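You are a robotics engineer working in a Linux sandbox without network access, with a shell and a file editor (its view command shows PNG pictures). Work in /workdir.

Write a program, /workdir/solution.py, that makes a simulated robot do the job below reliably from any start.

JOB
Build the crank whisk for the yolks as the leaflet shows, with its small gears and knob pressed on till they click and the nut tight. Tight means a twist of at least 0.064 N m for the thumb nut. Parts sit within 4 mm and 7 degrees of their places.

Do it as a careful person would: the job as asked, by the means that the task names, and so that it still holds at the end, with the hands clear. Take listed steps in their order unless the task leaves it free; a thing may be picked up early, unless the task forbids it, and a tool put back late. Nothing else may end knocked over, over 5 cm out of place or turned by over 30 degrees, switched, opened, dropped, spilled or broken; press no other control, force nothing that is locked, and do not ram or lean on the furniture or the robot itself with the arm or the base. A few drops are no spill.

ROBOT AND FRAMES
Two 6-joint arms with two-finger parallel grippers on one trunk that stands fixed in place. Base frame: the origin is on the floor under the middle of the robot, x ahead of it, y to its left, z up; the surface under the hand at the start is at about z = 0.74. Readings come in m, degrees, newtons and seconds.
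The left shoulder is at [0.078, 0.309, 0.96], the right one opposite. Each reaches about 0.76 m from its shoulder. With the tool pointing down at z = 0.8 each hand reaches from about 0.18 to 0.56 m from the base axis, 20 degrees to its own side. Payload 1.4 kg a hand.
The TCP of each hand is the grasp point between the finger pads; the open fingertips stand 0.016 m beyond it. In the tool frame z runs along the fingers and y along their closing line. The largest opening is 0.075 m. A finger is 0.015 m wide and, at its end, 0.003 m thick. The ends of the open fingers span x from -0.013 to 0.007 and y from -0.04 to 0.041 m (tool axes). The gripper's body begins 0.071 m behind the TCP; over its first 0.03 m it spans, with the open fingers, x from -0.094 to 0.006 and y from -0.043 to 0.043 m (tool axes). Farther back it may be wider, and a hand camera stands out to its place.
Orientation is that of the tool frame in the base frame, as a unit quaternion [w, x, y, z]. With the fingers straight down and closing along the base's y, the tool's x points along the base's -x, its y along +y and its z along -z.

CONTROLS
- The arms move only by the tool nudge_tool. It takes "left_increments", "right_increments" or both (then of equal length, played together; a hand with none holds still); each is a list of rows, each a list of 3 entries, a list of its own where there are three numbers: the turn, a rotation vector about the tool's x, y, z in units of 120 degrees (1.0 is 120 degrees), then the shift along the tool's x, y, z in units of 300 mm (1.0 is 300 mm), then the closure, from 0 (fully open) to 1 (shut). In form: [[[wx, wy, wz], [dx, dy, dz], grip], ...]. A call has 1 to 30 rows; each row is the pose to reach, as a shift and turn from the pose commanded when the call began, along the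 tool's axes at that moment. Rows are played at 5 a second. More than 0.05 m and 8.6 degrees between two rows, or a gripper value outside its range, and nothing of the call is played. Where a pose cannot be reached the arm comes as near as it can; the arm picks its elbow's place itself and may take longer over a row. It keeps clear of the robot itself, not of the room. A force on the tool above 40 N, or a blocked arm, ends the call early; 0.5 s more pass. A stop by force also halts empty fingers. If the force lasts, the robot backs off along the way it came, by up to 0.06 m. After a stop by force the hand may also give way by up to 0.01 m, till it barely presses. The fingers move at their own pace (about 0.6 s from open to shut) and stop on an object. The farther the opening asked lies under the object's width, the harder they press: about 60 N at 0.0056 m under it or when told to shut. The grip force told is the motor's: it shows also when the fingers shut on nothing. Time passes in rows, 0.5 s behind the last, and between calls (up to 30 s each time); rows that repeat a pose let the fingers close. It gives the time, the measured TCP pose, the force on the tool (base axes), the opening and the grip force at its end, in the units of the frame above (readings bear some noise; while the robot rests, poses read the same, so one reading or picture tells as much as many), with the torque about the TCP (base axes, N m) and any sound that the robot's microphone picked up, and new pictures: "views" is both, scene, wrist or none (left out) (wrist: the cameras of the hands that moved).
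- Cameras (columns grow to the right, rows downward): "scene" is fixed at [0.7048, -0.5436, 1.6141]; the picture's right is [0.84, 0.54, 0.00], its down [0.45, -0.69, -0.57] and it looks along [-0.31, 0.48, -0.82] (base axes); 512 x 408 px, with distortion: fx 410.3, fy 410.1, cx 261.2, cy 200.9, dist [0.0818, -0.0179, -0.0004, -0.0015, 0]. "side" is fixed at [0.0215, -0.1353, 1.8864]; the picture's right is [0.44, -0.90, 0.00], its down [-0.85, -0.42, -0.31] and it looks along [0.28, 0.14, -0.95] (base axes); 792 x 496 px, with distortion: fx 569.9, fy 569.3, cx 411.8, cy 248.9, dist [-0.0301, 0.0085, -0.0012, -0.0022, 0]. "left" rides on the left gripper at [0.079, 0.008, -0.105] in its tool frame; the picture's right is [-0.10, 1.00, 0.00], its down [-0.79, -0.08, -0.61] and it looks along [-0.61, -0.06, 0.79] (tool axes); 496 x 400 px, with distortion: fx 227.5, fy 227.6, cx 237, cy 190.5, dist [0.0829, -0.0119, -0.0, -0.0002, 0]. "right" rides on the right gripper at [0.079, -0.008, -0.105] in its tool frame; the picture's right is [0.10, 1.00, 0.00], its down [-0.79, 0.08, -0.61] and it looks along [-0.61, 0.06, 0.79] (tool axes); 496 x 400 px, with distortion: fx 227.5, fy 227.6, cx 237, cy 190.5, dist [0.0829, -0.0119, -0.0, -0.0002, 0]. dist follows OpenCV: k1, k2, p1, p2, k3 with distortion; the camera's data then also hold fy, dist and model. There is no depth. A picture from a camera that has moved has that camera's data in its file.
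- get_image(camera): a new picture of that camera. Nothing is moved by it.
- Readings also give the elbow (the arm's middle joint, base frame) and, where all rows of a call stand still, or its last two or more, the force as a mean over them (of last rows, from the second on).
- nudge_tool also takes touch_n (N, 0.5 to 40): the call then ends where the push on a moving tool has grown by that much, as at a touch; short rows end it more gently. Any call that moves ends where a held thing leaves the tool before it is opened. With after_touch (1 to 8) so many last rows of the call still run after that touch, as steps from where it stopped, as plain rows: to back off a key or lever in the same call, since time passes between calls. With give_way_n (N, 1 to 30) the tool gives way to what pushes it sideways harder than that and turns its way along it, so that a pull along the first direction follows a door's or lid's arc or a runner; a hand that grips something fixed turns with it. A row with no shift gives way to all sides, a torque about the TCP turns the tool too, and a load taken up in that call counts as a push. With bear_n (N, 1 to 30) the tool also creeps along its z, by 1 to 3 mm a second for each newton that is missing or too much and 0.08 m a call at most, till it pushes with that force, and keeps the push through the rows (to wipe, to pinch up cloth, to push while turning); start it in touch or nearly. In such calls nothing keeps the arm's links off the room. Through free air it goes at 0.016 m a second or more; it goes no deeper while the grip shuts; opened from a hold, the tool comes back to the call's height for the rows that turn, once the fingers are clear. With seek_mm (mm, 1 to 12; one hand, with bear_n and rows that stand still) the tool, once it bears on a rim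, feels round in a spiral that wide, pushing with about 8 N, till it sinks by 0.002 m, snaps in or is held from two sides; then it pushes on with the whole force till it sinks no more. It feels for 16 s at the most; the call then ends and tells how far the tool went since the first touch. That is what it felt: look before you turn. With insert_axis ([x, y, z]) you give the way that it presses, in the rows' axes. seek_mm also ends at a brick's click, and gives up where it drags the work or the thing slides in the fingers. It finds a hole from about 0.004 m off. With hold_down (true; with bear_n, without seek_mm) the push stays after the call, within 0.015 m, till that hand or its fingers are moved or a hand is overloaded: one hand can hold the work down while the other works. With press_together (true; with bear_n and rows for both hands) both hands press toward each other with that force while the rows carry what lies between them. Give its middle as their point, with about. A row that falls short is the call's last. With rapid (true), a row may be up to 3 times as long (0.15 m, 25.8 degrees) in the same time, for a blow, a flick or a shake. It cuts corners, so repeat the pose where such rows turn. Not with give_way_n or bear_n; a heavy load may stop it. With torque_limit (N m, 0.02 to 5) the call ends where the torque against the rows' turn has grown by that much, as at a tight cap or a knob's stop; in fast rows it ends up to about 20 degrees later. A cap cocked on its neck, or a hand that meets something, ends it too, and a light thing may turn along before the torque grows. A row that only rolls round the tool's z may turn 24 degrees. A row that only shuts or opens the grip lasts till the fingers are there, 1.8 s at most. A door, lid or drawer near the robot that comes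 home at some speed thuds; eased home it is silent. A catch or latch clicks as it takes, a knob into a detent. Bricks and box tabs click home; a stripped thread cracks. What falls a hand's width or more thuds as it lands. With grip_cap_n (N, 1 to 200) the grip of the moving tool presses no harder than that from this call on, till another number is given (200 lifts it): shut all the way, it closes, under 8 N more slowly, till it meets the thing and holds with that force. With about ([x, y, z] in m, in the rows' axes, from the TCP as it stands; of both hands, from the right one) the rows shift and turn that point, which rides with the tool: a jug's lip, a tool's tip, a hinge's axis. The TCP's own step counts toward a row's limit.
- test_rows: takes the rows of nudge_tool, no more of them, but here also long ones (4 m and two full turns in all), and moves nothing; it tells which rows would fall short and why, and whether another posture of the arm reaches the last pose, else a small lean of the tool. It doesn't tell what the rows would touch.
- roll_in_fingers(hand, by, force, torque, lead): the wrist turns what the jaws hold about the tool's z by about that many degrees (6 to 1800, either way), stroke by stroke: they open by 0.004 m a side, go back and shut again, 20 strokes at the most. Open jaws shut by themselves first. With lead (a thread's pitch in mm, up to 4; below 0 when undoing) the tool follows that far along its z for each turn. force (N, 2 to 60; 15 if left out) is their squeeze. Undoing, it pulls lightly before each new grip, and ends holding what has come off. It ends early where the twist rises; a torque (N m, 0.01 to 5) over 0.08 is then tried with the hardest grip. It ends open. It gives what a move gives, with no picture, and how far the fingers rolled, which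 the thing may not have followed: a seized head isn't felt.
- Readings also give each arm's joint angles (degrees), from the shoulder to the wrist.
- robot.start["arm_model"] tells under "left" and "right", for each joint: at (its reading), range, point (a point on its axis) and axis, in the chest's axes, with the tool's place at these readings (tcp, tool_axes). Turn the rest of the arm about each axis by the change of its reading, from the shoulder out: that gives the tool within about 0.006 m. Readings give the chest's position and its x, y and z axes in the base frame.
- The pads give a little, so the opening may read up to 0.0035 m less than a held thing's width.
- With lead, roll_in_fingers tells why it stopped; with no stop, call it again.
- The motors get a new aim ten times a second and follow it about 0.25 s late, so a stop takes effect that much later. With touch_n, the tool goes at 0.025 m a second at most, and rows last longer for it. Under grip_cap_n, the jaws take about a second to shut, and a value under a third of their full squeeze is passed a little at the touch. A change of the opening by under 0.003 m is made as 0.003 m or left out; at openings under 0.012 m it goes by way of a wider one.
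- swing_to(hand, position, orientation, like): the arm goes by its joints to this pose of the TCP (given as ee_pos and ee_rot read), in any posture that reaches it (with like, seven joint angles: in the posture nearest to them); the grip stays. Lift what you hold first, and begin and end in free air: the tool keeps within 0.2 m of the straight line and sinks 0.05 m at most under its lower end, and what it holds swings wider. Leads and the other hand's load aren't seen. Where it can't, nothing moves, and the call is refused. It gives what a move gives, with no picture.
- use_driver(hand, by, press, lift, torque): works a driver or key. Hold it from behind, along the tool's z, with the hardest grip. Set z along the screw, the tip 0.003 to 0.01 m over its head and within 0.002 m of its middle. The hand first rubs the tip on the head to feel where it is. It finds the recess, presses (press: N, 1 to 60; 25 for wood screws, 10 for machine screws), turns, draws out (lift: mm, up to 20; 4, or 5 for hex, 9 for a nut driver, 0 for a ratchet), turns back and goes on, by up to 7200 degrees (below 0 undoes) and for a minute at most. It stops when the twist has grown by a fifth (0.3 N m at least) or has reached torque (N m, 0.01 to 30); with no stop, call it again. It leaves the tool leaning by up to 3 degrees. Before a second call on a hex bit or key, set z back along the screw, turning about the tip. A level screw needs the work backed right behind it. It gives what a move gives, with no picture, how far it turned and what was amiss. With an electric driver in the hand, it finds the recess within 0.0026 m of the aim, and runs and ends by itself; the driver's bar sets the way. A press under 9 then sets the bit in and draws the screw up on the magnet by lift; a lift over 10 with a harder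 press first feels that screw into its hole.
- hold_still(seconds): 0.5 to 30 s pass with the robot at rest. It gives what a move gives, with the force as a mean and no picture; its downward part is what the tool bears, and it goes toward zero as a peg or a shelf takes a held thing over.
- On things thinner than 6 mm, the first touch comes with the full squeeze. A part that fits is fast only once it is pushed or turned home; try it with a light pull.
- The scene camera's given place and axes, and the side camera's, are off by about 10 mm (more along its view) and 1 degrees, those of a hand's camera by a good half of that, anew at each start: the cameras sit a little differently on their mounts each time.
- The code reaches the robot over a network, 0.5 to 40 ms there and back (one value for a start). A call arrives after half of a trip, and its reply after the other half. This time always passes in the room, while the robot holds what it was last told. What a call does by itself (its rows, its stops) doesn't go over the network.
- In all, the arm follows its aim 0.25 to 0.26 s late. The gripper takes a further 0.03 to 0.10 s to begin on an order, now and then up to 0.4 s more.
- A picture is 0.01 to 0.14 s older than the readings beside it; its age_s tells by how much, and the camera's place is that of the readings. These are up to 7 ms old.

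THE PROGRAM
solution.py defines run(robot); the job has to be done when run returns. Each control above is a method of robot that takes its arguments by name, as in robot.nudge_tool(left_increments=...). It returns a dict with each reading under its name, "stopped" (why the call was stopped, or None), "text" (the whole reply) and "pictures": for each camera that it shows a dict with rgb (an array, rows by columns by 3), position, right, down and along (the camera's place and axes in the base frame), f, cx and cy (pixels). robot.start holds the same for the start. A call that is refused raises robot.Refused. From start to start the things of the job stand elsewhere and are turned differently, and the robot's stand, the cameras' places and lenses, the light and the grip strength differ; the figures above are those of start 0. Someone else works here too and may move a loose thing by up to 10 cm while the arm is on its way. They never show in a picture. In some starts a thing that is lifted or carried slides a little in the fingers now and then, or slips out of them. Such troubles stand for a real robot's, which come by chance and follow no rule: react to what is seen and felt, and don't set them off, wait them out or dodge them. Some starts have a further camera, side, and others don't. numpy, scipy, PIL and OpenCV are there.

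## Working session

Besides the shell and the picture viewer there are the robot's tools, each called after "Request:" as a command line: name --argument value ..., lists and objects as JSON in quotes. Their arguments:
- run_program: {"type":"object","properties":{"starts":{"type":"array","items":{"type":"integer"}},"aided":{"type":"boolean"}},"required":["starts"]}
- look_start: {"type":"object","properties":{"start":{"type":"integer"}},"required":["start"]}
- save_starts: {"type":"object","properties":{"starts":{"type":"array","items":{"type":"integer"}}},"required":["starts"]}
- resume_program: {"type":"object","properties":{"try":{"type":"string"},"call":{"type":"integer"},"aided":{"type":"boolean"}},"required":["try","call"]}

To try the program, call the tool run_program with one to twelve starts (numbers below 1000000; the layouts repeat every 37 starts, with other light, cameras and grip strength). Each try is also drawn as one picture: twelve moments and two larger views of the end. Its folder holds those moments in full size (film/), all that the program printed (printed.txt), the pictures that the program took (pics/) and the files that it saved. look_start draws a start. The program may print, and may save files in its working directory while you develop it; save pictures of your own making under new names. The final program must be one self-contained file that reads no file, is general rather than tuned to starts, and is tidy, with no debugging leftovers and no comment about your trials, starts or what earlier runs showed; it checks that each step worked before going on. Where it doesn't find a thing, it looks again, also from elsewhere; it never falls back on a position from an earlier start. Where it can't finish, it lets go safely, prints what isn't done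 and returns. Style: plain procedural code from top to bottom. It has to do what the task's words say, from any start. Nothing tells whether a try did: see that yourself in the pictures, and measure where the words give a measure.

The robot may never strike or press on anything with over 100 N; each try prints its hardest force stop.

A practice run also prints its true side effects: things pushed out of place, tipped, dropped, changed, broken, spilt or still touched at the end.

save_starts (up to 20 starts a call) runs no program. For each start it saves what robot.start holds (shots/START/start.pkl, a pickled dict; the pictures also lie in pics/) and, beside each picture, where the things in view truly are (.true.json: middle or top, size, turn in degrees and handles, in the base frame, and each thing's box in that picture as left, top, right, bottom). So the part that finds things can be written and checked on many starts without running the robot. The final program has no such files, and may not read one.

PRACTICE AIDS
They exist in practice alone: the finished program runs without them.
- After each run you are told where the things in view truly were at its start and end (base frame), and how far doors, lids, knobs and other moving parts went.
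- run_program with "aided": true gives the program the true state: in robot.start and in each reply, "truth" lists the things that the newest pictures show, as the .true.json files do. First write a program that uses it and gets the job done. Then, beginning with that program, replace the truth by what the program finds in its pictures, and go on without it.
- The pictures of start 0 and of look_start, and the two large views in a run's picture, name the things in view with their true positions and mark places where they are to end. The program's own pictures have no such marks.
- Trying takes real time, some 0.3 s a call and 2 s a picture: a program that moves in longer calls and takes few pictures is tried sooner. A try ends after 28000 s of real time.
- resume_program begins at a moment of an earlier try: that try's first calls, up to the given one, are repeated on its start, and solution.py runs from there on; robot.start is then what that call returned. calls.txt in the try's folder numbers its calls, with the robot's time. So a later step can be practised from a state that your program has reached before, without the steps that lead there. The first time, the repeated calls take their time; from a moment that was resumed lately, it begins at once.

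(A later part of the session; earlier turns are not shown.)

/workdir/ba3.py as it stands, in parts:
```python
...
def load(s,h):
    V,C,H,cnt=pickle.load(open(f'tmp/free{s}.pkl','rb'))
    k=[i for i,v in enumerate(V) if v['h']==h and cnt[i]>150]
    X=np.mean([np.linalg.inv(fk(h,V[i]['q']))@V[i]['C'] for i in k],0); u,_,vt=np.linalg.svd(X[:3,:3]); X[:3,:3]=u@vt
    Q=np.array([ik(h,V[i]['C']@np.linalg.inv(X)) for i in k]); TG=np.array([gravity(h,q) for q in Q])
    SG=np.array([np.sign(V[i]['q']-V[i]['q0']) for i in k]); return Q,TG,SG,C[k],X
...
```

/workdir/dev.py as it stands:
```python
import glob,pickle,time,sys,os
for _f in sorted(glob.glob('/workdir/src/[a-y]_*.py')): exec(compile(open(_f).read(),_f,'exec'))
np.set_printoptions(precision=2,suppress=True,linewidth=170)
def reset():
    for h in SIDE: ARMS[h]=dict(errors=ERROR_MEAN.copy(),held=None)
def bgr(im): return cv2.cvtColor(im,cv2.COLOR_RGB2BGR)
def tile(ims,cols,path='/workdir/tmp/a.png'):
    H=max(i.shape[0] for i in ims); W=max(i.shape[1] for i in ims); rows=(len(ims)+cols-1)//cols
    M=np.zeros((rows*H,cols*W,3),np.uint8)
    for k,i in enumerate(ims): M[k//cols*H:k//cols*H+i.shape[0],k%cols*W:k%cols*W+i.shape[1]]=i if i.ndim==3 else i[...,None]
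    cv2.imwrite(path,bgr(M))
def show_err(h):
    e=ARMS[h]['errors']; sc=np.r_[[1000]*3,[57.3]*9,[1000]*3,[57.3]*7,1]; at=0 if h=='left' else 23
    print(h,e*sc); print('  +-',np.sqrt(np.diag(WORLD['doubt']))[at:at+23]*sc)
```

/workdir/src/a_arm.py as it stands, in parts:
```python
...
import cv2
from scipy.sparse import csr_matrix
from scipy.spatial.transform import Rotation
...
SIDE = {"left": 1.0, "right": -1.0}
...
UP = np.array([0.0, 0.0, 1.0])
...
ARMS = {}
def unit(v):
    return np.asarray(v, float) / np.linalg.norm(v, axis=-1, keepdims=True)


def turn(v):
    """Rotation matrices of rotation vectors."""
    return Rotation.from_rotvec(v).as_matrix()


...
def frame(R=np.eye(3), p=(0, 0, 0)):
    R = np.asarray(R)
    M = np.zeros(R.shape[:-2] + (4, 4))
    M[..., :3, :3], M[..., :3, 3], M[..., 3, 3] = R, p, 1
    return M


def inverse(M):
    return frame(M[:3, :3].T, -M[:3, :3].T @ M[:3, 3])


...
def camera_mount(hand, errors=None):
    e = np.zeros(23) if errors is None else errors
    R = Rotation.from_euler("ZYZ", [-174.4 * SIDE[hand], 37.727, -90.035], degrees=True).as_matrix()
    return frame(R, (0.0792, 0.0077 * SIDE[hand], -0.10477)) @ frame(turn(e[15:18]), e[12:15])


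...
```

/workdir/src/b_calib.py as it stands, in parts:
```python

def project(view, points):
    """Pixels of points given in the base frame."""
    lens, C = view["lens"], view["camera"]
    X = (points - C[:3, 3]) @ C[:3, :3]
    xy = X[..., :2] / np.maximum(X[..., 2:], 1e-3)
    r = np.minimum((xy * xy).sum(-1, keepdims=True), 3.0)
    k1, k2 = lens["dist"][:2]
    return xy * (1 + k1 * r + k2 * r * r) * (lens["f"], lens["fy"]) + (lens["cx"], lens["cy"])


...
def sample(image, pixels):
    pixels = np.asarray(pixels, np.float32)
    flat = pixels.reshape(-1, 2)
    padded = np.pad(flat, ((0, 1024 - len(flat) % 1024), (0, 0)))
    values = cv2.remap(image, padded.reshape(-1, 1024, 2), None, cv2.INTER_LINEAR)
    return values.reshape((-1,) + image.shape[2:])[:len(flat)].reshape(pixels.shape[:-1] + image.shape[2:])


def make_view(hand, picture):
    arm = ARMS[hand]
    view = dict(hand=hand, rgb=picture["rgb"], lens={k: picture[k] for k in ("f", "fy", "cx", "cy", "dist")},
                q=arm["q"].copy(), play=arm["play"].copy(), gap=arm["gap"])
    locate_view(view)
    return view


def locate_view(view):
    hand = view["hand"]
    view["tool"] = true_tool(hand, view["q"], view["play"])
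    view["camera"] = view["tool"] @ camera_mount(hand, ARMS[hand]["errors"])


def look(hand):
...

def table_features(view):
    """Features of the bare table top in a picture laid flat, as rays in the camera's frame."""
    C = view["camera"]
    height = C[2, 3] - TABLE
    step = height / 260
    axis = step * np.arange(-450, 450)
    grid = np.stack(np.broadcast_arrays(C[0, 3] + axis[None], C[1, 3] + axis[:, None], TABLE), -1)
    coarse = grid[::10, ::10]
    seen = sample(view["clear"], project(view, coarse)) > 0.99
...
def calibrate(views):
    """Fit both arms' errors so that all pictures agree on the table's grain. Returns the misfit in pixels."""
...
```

View /workdir/tmp/a.png

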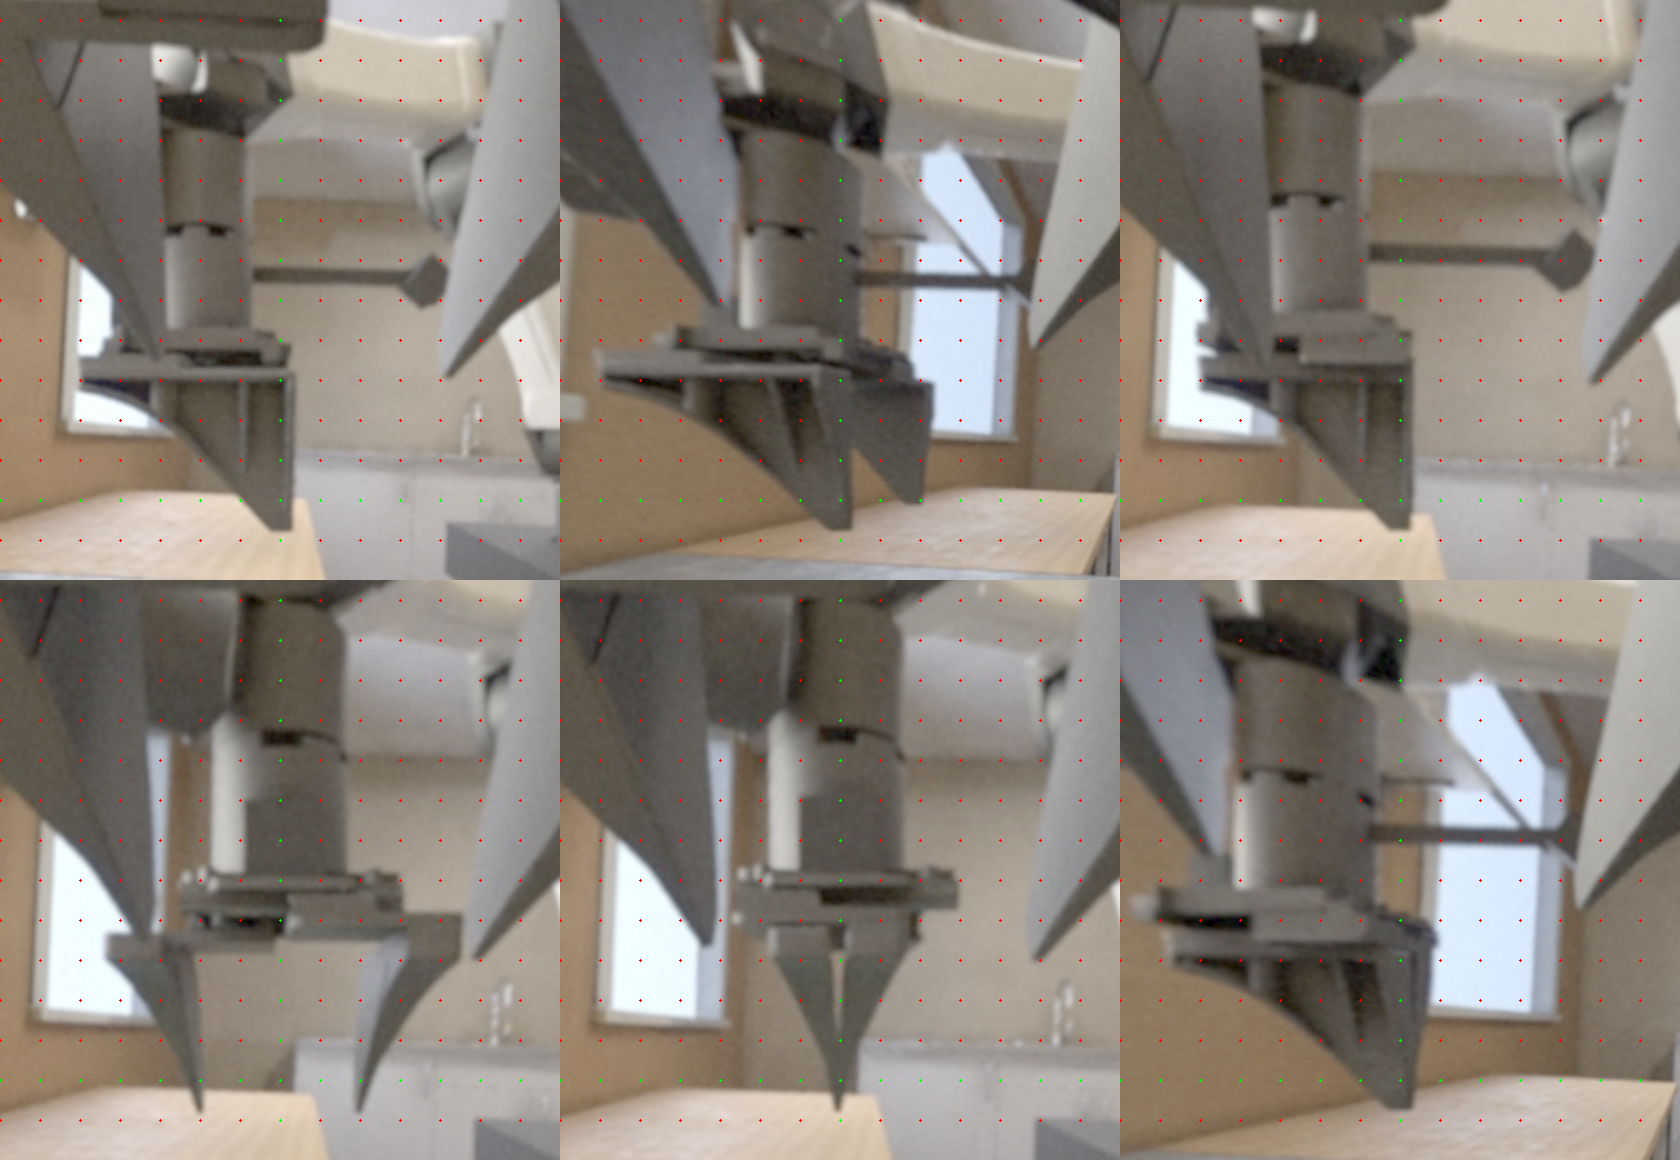

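```bash
cd /workdir && cat > t.py <<'E'
from dev import *
from scipy.optimize import least_squares
C=[]
for s in (11,28,35):
    V,tr,E=pickle.load(open(f'tmp/cal{s}.pkl','rb'))
    for h in SIDE:
        m=np.percentile(np.stack([v['rgb'].mean(-1) for v in V if v['hand']==h and v['gap']>.07]),60,axis=0).astype(np.float32)
        C.append(dict(h=h,lens=[v for v in V if v['hand']==h][0]['lens'],e=E[h],ims=[(m,.075)]))
    c=[v['rgb'].mean(-1) for v in V if v['tag']=='own' and v['gap']<.01]
    C[-1]['ims'].append((np.maximum(*c).astype(np.float32),0.0))
P0=np.array([(5.5,23,-53),(5.5,6,-15),(5.5,1.5,14.5),(5.5,0,14.5),(-4,0,14.5),(-16,0,2),(-38,0,-28)],float)
def pts(P,gap):
    out=[];tan=[];sg=[]
    for s in (-1,1):
        Q=P/1000*[1,s,1]+[0,s*gap/2,0]
        for k,n in ((0,20),(1,12),(2,1),(3,3),(4,8),(5,12)):
            if gap<.01 and k>2: continue
            u=np.linspace(.15,.85,n)[:,None] if n>1 else np.array([[.5]])
            out.append(Q[k]+(Q[k+1]-Q[k])*u); tan.append(np.tile(unit(Q[k+1]-Q[k]),(n,1))); sg+=[s]*n
    return np.concatenate(out),np.concatenate(tan),np.array(sg)
def cam(c,x):
    M=camera_mount(c['h'],c['e']); J=frame(p=(-.044,0,0)); return dict(lens=c['lens'],camera=J@frame(turn(UP*x[6]*.012))@inverse(J)@M@frame(turn(x[3:6]*.0006),x[:3]*.00035))
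x=np.zeros(21+7*6)
for it,reach in enumerate((7,4,3,2,2)):
    obs=[]
    for i,c in enumerate(C):
        v=cam(c,x[21+7*i:28+7*i])
        for im,gap in c['ims']:
            p,t,sg=pts(P0+x[:21].reshape(7,3),gap); a=project(v,p); d=unit(project(v,p+1e-4*t)-a); n=np.c_[-d[:,1],d[:,0]]*sg[:,None]
            o=np.arange(-reach,reach+.01,.125); pr=sample(im,a[:,None]+n[:,None]*np.r_[o[0]-.5-.125*np.arange(4)[::-1]+.375,o,o[-1]+.125*np.arange(1,5)][None,:,None])
            from scipy.ndimage import gaussian_filter1d
            g=gaussian_filter1d(pr,6,axis=1,order=1)[:,4:-4]; k=g.argmax(1); obs.append((i,gap,a+n*o[k,None],n,g.max(1)>.5))
    def f(x):
        P=P0+x[:21].reshape(7,3); r=[]
        for i,gap,q,n,ok in obs: r.append(((project(cam(C[i],x[21+7*i:28+7*i]),pts(P,gap)[0])-q)*n).sum(1)*ok/.3)
        D=x[:21].reshape(7,3)
        return np.r_[np.concatenate(r),x[21:],x[:21]/3,(D[2]-D[3])[[0,2]]*10,D[3:6,1]*3,(D[3,2]-D[4,2])*3]
    R=least_squares(f,x,loss='soft_l1'); x=R.x; print(np.median(abs(R.fun[:-50]))*.3,np.mean(np.concatenate([o[4] for o in obs])))
print(P0+x[:21].reshape(7,3)); print(x[21:].reshape(6,7))
ims=[]
for i,gap,q,n,ok in obs[:6]:
    im=[a for a,g in C[i]['ims'] if g==gap][0]; z=cv2.cvtColor(cv2.resize(im[140:300,50:430].astype(np.uint8),None,fx=2.4,fy=2.4,interpolation=2),8)
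    for p in project(cam(C[i],x[21+7*i:28+7*i]),pts(P0+x[:21].reshape(7,3),gap)[0]): cv2.circle(z,tuple(np.round((p-[50,140]+.5)*2.4-.5).astype(int)),1,(255,0,0),-1)
    ims.append(z)
tile(ims,2)
E
python3 t.py
```

```text
0.07253391337698703 1.0
0.067672904123987 1.0
0.04187011278004119 1.0
0.027846140595639477 1.0
0.01574410829675726 1.0
[[  8.31  21.9  -53.44]
 [  8.02   6.22 -15.55]
 [  7.64   1.66  11.38]
 [  7.63  -0.78  11.39]
 [ -2.65  -0.96  11.46]
 [-15.89  -0.81  -2.6 ]
 [-37.66   0.54 -28.18]]
[[-1.18  0.24  0.46 -0.24  0.04  0.26  0.1 ]
 [-0.34 -0.28  0.09 -0.29 -0.39 -0.18  0.18]
 [ 0.25 -1.18  0.54  0.37 -0.15 -0.24 -1.01]
 [ 0.62  0.23 -1.   -0.45  0.65  0.28 -0.36]
 [ 0.23 -0.18  2.74  1.47  0.92  0.61  0.98]
 [ 0.03  1.48 -0.89 -0.24  0.39  0.33  0.9 ]]
```

View /workdir/tmp/a.png

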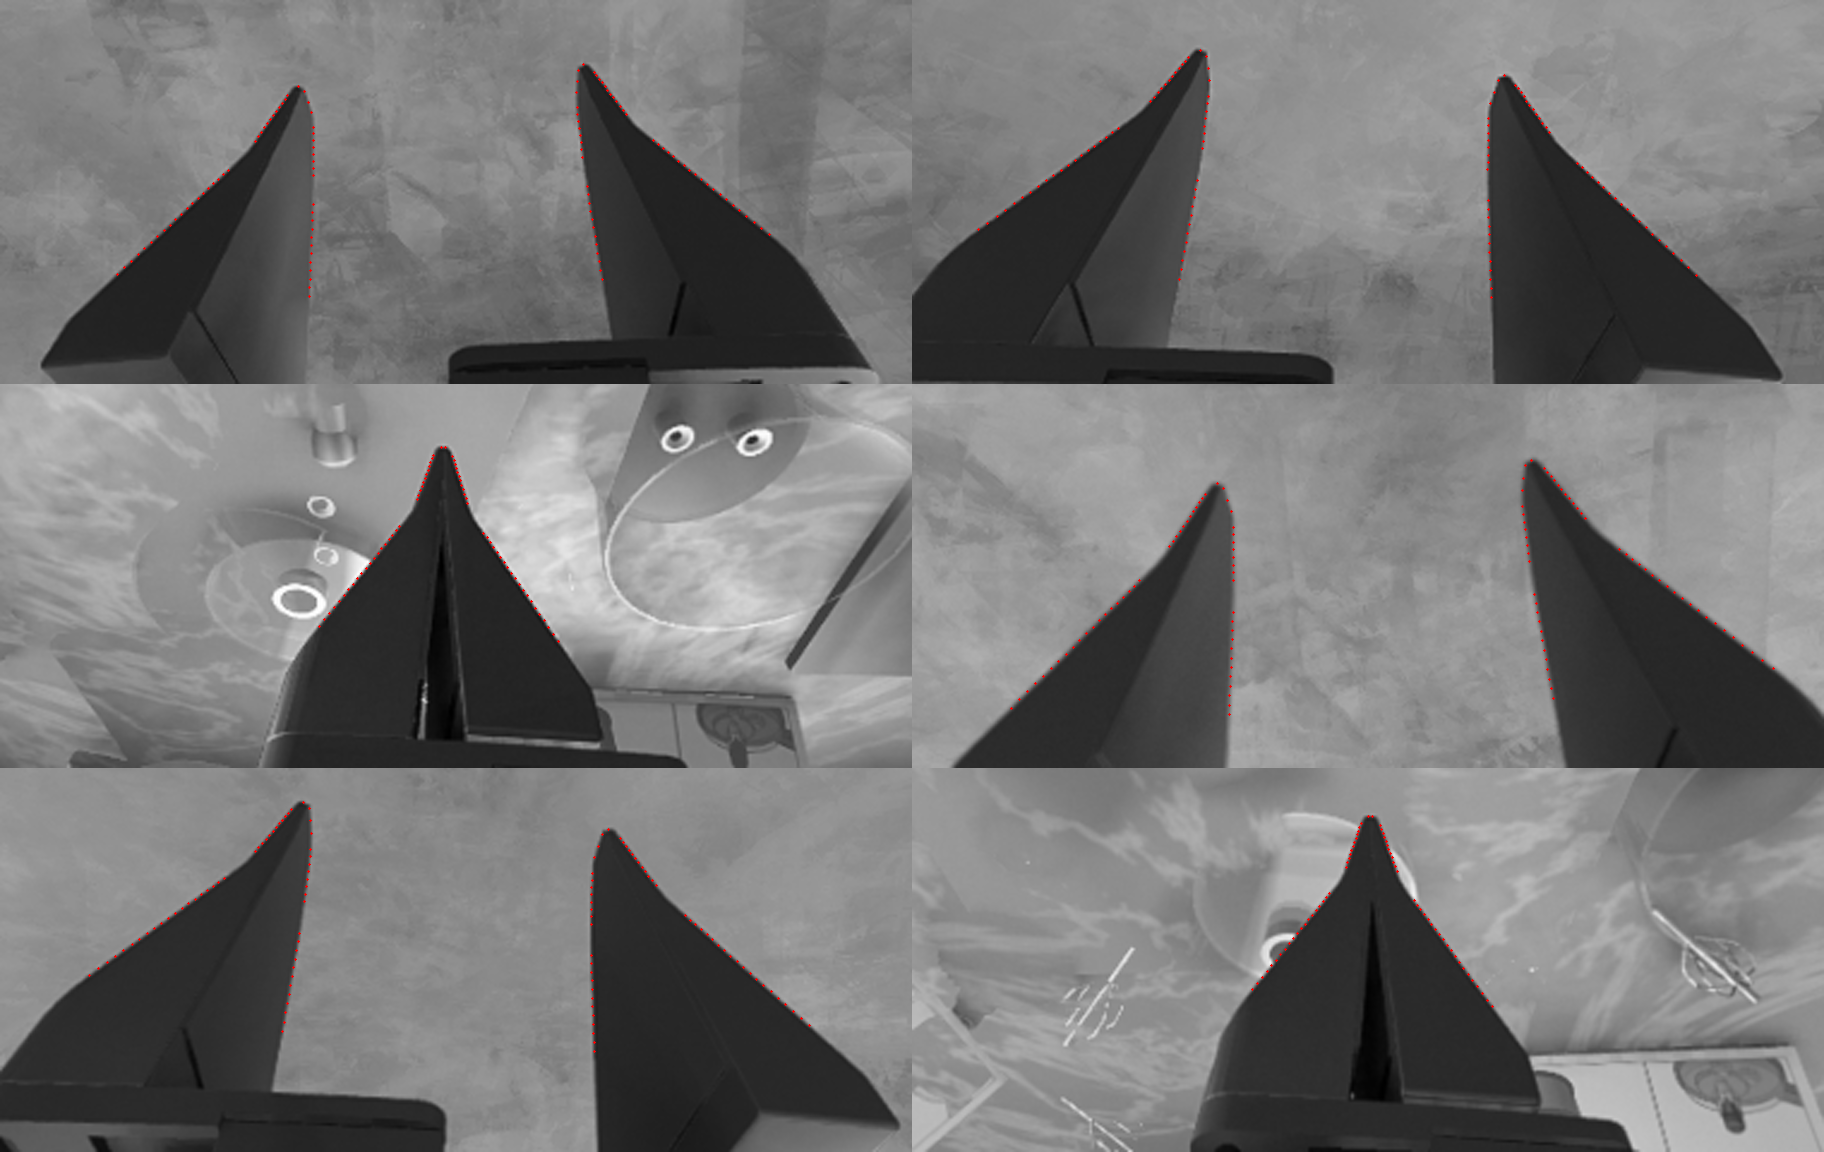

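```bash
cd /workdir && python3 - <<'E'
s=open('t.py').read()
s=s.replace("def pts(P,gap):\n","SH=[0]\ndef pts(P,gap):\n    gap=gap if gap>.01 else SH[0]/1000\n")
s=s.replace("x=np.zeros(21+7*6)","x=np.zeros(22+7*6)").replace("        P=P0+x[:21].reshape(7,3); r=[]","        P=P0+x[:21].reshape(7,3); r=[]; SH[0]=x[-1]")
s=s.replace("x[21:],x[:21]/3,","x[21:-1],x[:21]/3,(D[:4,0]-.4)*4,").replace("D[3:6,1]*3,","").replace("print(x[21:].reshape(6,7))","print(x[21:-1].reshape(6,7),x[-1])")
open('t.py','w').write(s)
E
python3 t.py
```

```text
0.06831458161953713 1.0
0.055365376893462985 1.0
0.0407486111135433 1.0
0.036258504639397914 1.0
0.024309650720343738 1.0
[[  6.34  23.68 -52.46]
 [  6.02   7.42 -13.11]
 [  5.77   2.7   14.32]
 [  5.78   0.14  14.32]
 [ -4.7   -0.05  14.35]
 [-18.17   0.11   0.15]
 [-40.43   1.5  -25.84]]
[[-0.51  0.22 -0.07 -0.13  0.09  0.2   0.09]
 [-0.79 -0.16  0.   -0.44 -0.27 -0.02  0.19]
 [ 0.57 -1.53  0.82  0.44 -0.08 -0.26 -1.02]
 [ 0.01  0.56 -0.89 -0.38  0.45  0.31 -0.36]
 [ 0.65 -0.3   2.64  1.52  0.8   0.42  0.96]
 [-0.54  1.73 -0.98 -0.32  0.49  0.58  0.9 ]] -2.0373365435857997
```

```bash
cd /workdir
cat >> dev.py <<'E'
def virt(v,P,size,px=300,gamma=.75):
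    """upright virtual pinhole view centred on P"""
    eye=v['camera'][:3,3]; d=unit(P-eye); r=unit(np.cross(d,UP)); dn=np.cross(d,r); a=(np.arange(px)-px/2+.5)*size/px
    uv=project(v,P+a[None,:,None]*r+a[:,None,None]*dn).astype(np.float32)
    im=cv2.remap(v['rgb'],uv,None,cv2.INTER_CUBIC); im=(255*(im/255)**gamma).astype(np.uint8)
    def to(Q):
        X=np.asarray(Q)-eye; X=X/(X@d)[...,None]*np.linalg.norm(P-eye); return np.stack([X@r,X@dn],-1)*px/size+px/2-.5
    return im,to
E
cat > t.py <<'E'
from dev import *
names=sys.argv[1:]; ims=[]
for name in names:
  L=[]
  for s in (11,28,35):
    V,tr,E=pickle.load(open(f'tmp/cal{s}.pkl','rb')); off=np.array([{11:0,28:0,35:0}[s],0,0])
    for t in tr:
      if t['name']==name:
        P=np.array(t['centre'])
        for i,v in enumerate(V):
            uv=project(v,P); d=np.linalg.norm(P-v['camera'][:3,3])
            if v['tag']==name and 20<uv[0]<476 and 10<uv[1]<220 and d<.25:
                im,_=virt(v,P,max(t['size'])*1.25+.025,300); cv2.putText(im,f'{s}/{i} {d:.3f}',(3,12),0,.4,(255,255,0)); L.append((d,im))
  L.sort(key=lambda a:a[0]); L=[a[1] for a in L[:12]]; ims+=L+[L[0]*0]*(-len(L)%6)
tile(ims,6)
E
python3 t.py "small gear" "thumb nut" "crank knob"; cp tmp/a.png tmp/b.png; python3 t.py "wire beater" "crank arm" "drive gear"
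```

```text
(no output)
```

View /workdir/tmp/b.png

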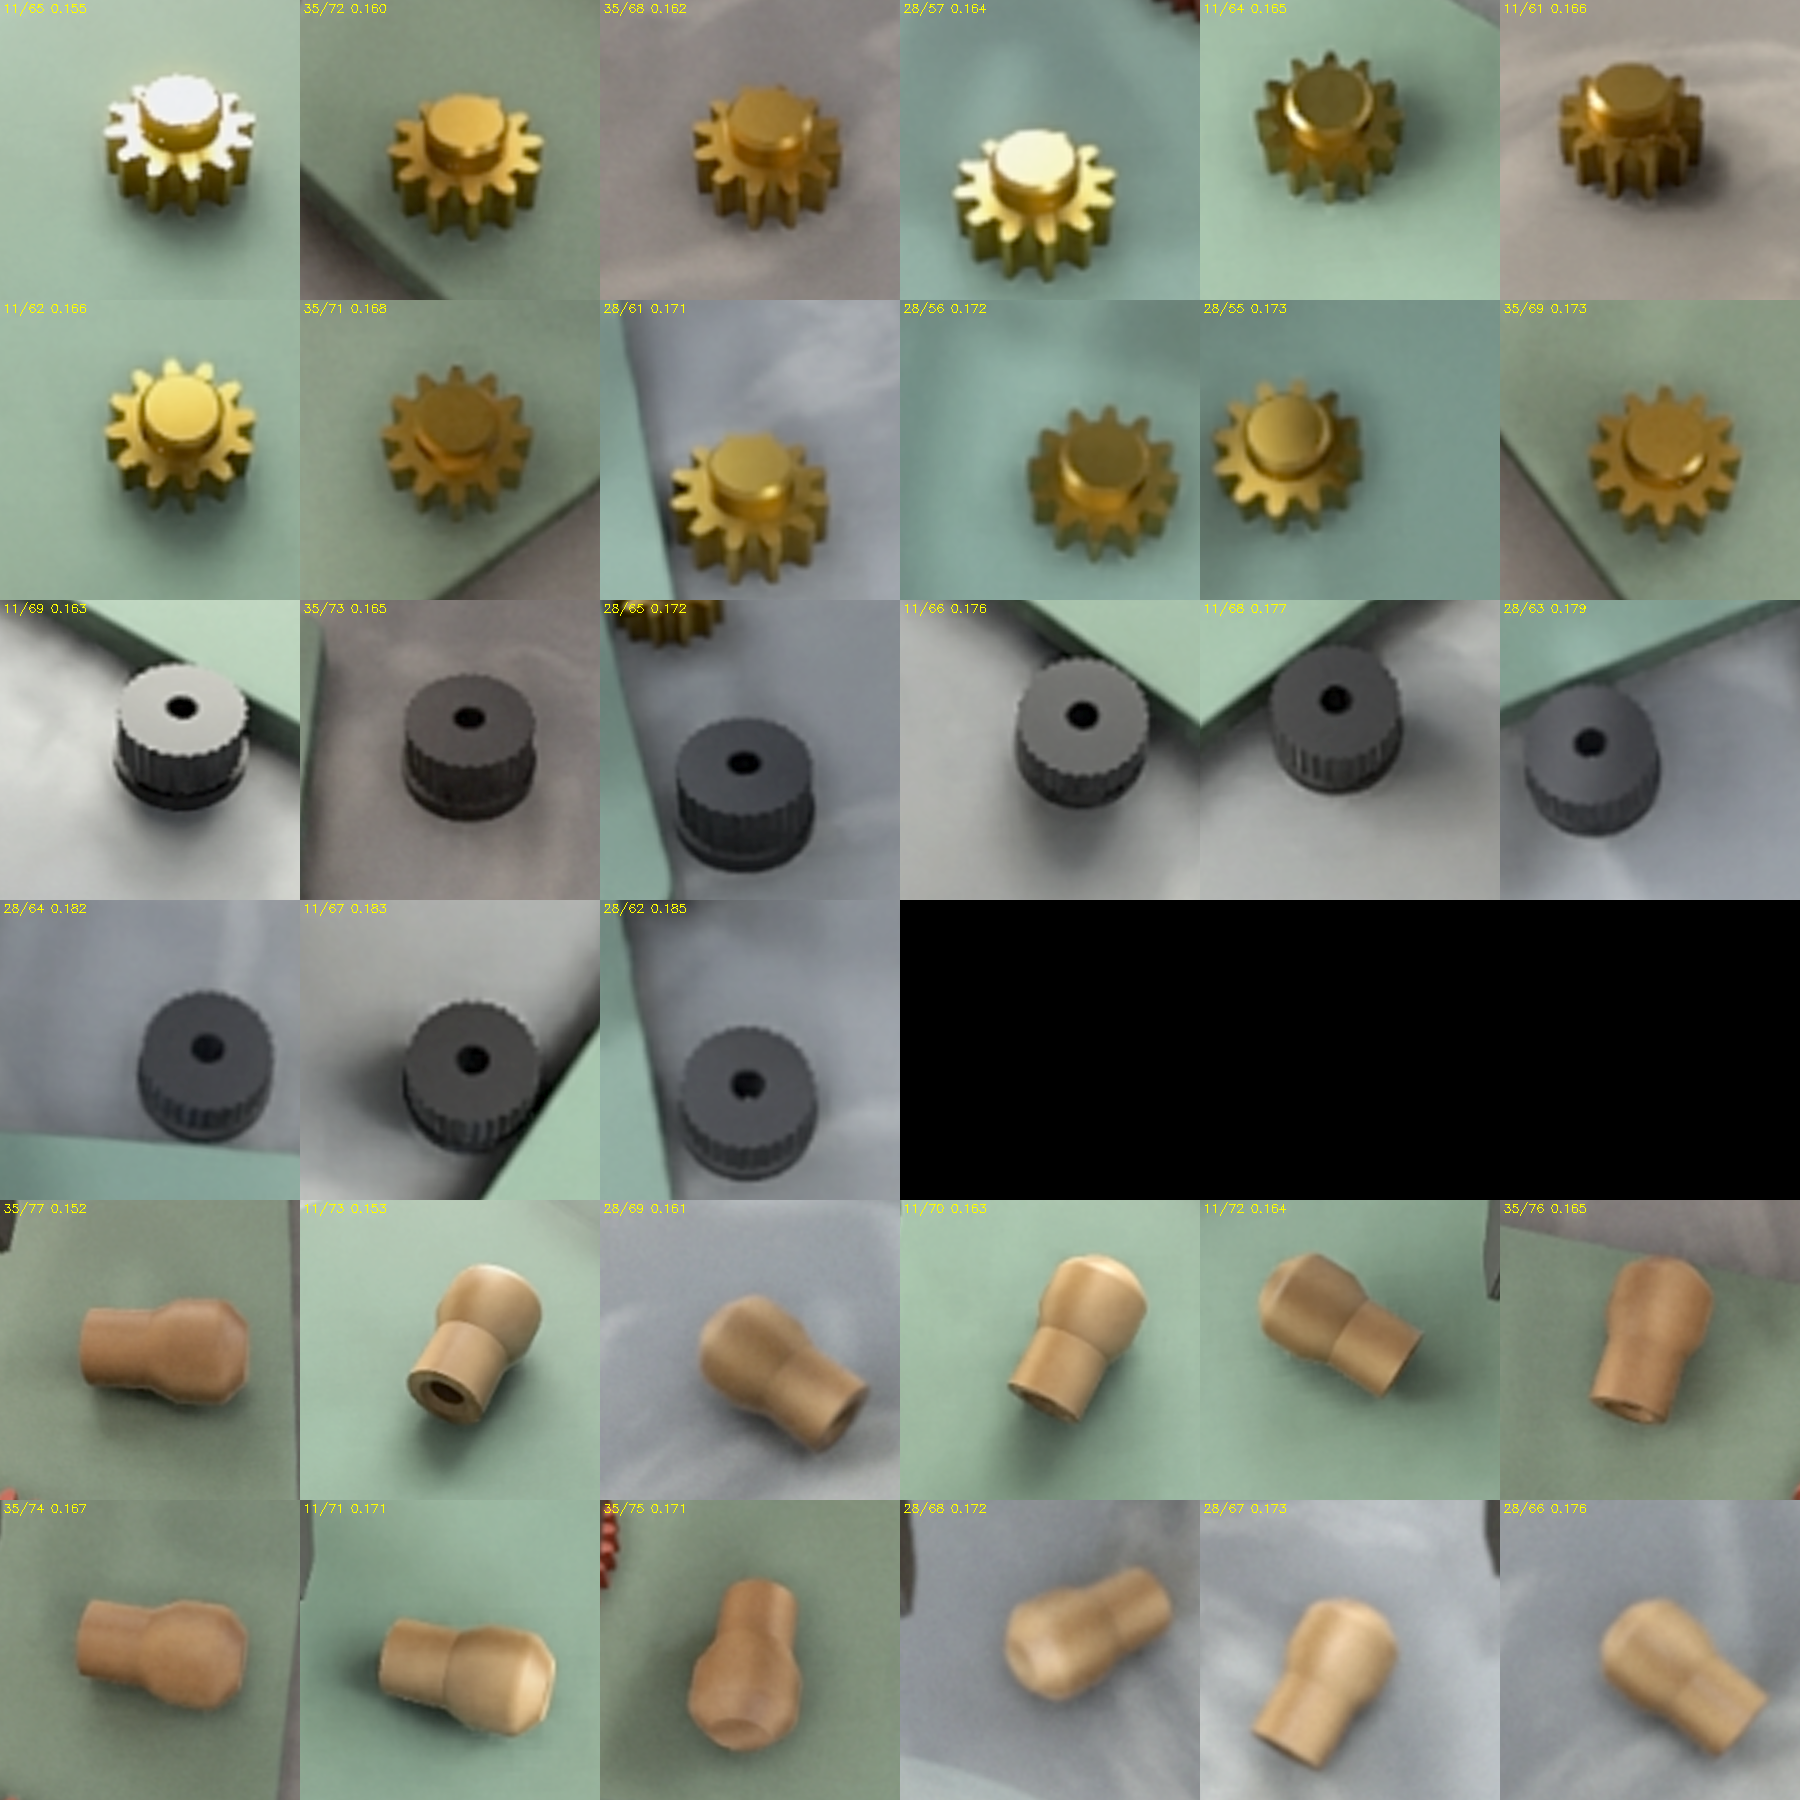

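View /workdir/tmp/a.png

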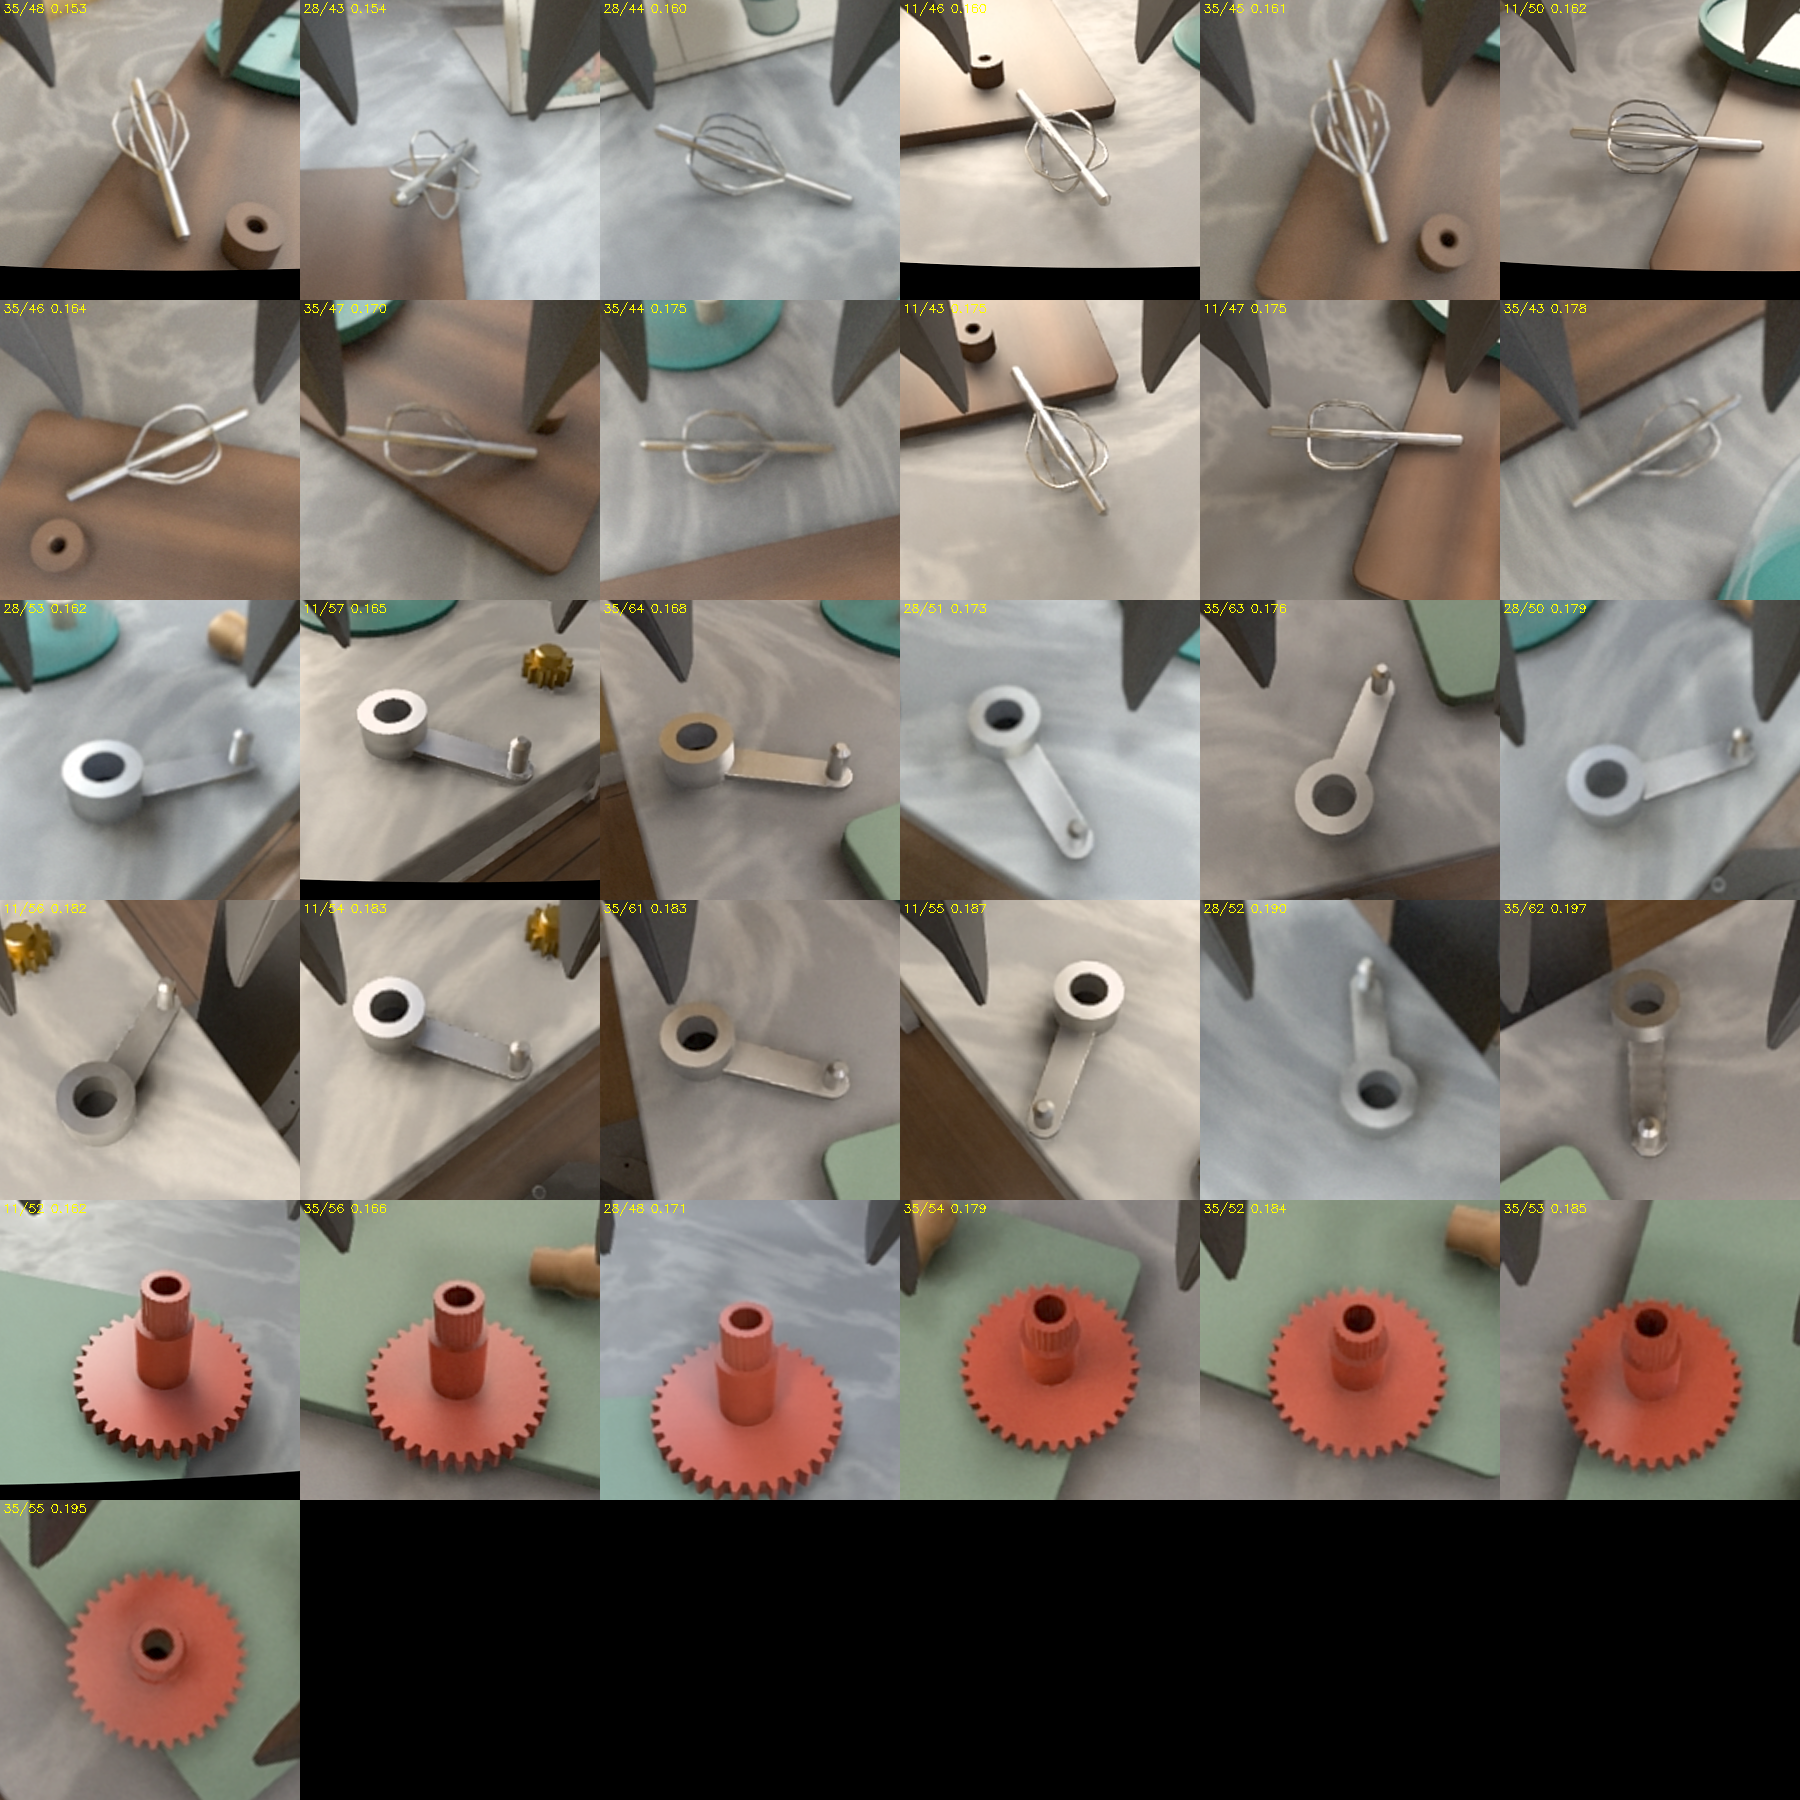

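```bash
cd /workdir && python3 - <<'E'
s=open('src/b_calib.py').read()
s=s.replace('''

def project(view''','''

# A finger's outline as its camera sees it (x, outward from the pad, z), and its convex pieces.
FINGER_OUTLINE = np.array([(6.34, 23.68, -52.46), (6.02, 7.42, -13.11), (5.77, 2.7, 14.32), (5.78, 0.14, 14.32),
                           (-4.7, -0.05, 14.35), (-18.17, 0.11, 0.15), (-40.43, 1.5, -25.84)]) / 1000
FINGER_SECTIONS = np.array([(14.4, -4.8, 2.7), (0, -18.3, 5.2), (-13.1, -29.8, 7.4), (-26, -41, 12.8),
                            (-43, -60, 19.8), (-52.5, -80, 23.7), (-58, -94, 24.5), (-71, -94, 24.5)]) / 1000


def project(view''',1)
s=s.replace('''def make_view(''','''def finger_piece(k, side, gap, depth=1.0):
    """Corners of the k-th slice of a finger, no farther back than depth."""
    return np.array([(x, side * (gap / 2 + y), z) for z, back, thick in FINGER_SECTIONS[k:k + 2]
                     for x in (0.006, max(back, -depth)) for y in (0, thick)])


def clear_area(view, margin=2, depth=1.0):
    """1 where the picture is not covered by the hand's own gripper."""
    own = dict(lens=view["lens"], camera=inverse(view["tool"]) @ view["camera"])
    pieces = [finger_piece(k, side, view["gap"], depth) for k in range(7) for side in (-1, 1)]
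    pieces.append([(x, y, z) for x in (-0.09, 0.008) for y in (-0.052, 0.052) for z in (-0.11, -0.075)])
    reach = max(0.026 + view["gap"] / 2, 0.04)
    pieces.append([(x, y, z) for x in (-0.02, 0.008) for y in (-reach, reach) for z in (-0.08, -0.062)])
    mask = np.zeros(view["rgb"].shape[:2], np.uint8)
    for corners in map(np.array, pieces):
        pixels = project(own, ((corners[:, None] + corners[None]) / 2).reshape(-1, 3))
        cv2.fillConvexPoly(mask, cv2.convexHull(np.round(pixels).astype(np.int32)), 1)
    mask = cv2.dilate(mask, cv2.getStructuringElement(cv2.MORPH_ELLIPSE, (2 * margin + 1, 2 * margin + 1)))
    mask[:2] = mask[-2:] = mask[:, :2] = mask[:, -2:] = 1
    return 1 - mask.astype(np.float32)


def make_view(''',1)
s=s.replace('''    view["camera"] = view["tool"] @ camera_mount(hand, ARMS[hand]["errors"])
''','''    view["camera"] = view["tool"] @ camera_mount(hand, ARMS[hand]["errors"])
    view["clear"] = clear_area(view, 2 if "mount" in ARMS[hand] else 14)
''',1)
s=s.replace('''def table_features(''','''def fit_mount(hand, views):
    """Find how the camera sits on its hand from the outline of the open fingers."""
    views = [v for v in views if v["hand"] == hand and v["gap"] > 0.07]
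    grey = np.percentile([v["rgb"].mean(-1) for v in views], 65, axis=0).astype(np.float32)
    points, tangents, sides = [], [], []
    for side in (-1, 1):
        corners = FINGER_OUTLINE * (1, side, 1) + (0, side * 0.0375, 0)
        for a, b, count in zip(corners, corners[1:], (16, 12, 1, 3, 8, 8)):
            for share in 0.1 + 0.8 * (np.arange(count) + 0.5) / count:
                points.append(a + (b - a) * share), tangents.append(unit(b - a)), sides.append([side])
    points, tangents = np.array(points), np.array(tangents)

    def pixels(mount, at=points):
        return project(dict(lens=views[0]["lens"], camera=camera_mount(hand, np.r_[np.zeros(12), mount])), at)

    mount = start = ARMS[hand]["errors"][12:18]
    prior = np.diag(np.array([2e-3] * 3 + [0.01] * 3) ** -2.0)
    for reach in (9, 6, 4, 3, 2, 2):
        spots = pixels(mount)
        along = unit(pixels(mount, points + 1e-4 * tangents) - spots)
        normals = np.c_[-along[:, 1], along[:, 0]] * sides
        offsets = np.arange(-reach - 2, reach + 2.01, 0.1)
        rise = gaussian_filter1d(sample(grey, spots[:, None] + normals[:, None] * offsets[:, None]), 7, 1, order=1)
        miss = offsets[20:-20][rise[:, 20:-20].argmax(1)]
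        J = np.stack([((pixels(mount + d) - spots) * normals).sum(1) / 1e-6 for d in 1e-6 * np.eye(6)], 1)
        weight = 1 / (0.25 + (3 * miss / reach) ** 2 / 2)
        normal = J.T @ (J * weight[:, None])
        mount = mount + np.linalg.solve(normal + prior, J.T @ (miss * weight) + prior @ (start - mount))
    ARMS[hand]["mount"] = mount, normal
    return float(np.median(np.abs(miss)))


def table_features(''',1)
open('src/b_calib.py','w').write(s)
s=open('src/a_arm.py').read()
s=s.replace("from scipy.sparse","from scipy.ndimage import gaussian_filter1d\nfrom scipy.sparse",1)
open('src/a_arm.py','w').write(s)
E
cat > t.py <<'E'
from dev import *
ims=[]
for s in (11,28,35):
    V,tr,E=pickle.load(open(f'tmp/cal{s}.pkl','rb')); reset()
    for h in SIDE:
        ARMS[h]['errors']=E[h]; print(fit_mount(h,[v for v in V if v['hand']==h][:6]),(ARMS[h]['mount'][0]-E[h][12:18])*[1000,1000,1000,57,57,57])
        print(fit_mount(h,V),(ARMS[h]['mount'][0]-E[h][12:18])*[1000,1000,1000,57,57,57])
    for v in V: locate_view(v)
    U=[v for v in V if v['tag'] not in('gripper',)]
    t=time.time(); print(s,calibrate(U),time.time()-t); show_err('left')
    for v in V:
        if v['tag'] in('gripper',) or v['features'] is None: locate_view(v)
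        v.pop('matches',0); v.pop('features',0)
    pickle.dump((V,tr,{h:ARMS[h]['errors'] for h in SIDE}),open(f'tmp/cal{s}.pkl','wb'))
    for i in (3,20,38): ims.append((V[i]['rgb']*(.5+.5*V[i]['clear'][...,None])+[60,0,0]*(1-V[i]['clear'][...,None])).astype(np.uint8))
tile(ims,3)
E
python3 t.py
```

```text
0.09999999999999654 [-0.49  0.04 -0.   -0.02  0.15  0.05]
0.09999999999999654 [-0.18  0.04 -0.22 -0.05  0.    0.03]
0.09999999999999654 [-0.3  -0.13  0.08 -0.06  0.01  0.02]
0.09999999999999654 [-0.08 -0.04 -0.1  -0.04 -0.06  0.08]
11 0.20870082443497606 21.633845329284668
left [ 3.11 -0.14  0.08  0.04 -0.76  0.02  0.02  0.13  0.24 -2.06 -1.14  1.58  1.26 -0.85 -9.81  0.39  0.47 -0.33  0.03  0.03  0.32  0.38  1.13]
  +- [8.8  8.49 0.38 0.02 0.04 0.42 0.42 0.12 0.08 0.06 0.03 0.12 0.27 0.08 0.16 0.02 0.08 0.1  0.01 0.02 0.03 0.08 0.06]
0.1000000000000032 [-1.11 -0.26  0.66  0.15  0.39 -0.45]
0.09999999999999654 [-0.67 -0.43  0.19  0.02  0.17 -0.47]
3.552713678800501e-15 [-0.6   0.14 -0.43 -0.06  0.2  -0.19]
0.09999999999999654 [-0.65  0.13 -0.41 -0.05  0.22 -0.19]
28 0.23369660235513734 20.81855344772339
left [ 3.74 -0.41 -2.46  0.02 -0.65  0.06  0.06  0.21  0.23  2.8  -0.13 -1.84 -3.   -5.65  3.61  0.16  0.08 -0.26  0.03  0.03  0.46  0.41  1.1 ]
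  +- [8.8  8.49 0.52 0.03 0.05 0.42 0.42 0.14 0.12 0.1  0.03 0.12 0.25 0.08 0.15 0.02 0.08 0.09 0.01 0.02 0.04 0.08 0.07]
0.09999999999999654 [ 0.79  0.13  1.    0.22 -0.04  0.42]
0.09999999999999654 [ 1.34  0.08  0.39  0.1  -0.26  0.48]
0.09999999999999654 [ 0.53  0.58 -0.24 -0.03 -0.15  0.4 ]
3.552713678800501e-15 [ 0.44  0.61 -0.27 -0.02 -0.11  0.39]
35 0.3230289091942835 26.0342013835907
left [-14.58   1.74   1.91  -0.12  -0.79   0.1    0.1    0.59  -0.26  -3.73   0.53   3.17  -2.02  -1.51  -3.84  -0.24  -0.03   0.2    0.04   0.01   0.24   0.43   1.04]
  +- [8.78 8.49 0.57 0.03 0.06 0.41 0.41 0.15 0.12 0.1  0.03 0.12 0.26 0.08 0.17 0.03 0.08 0.09 0.01 0.02 0.04 0.09 0.07]
```

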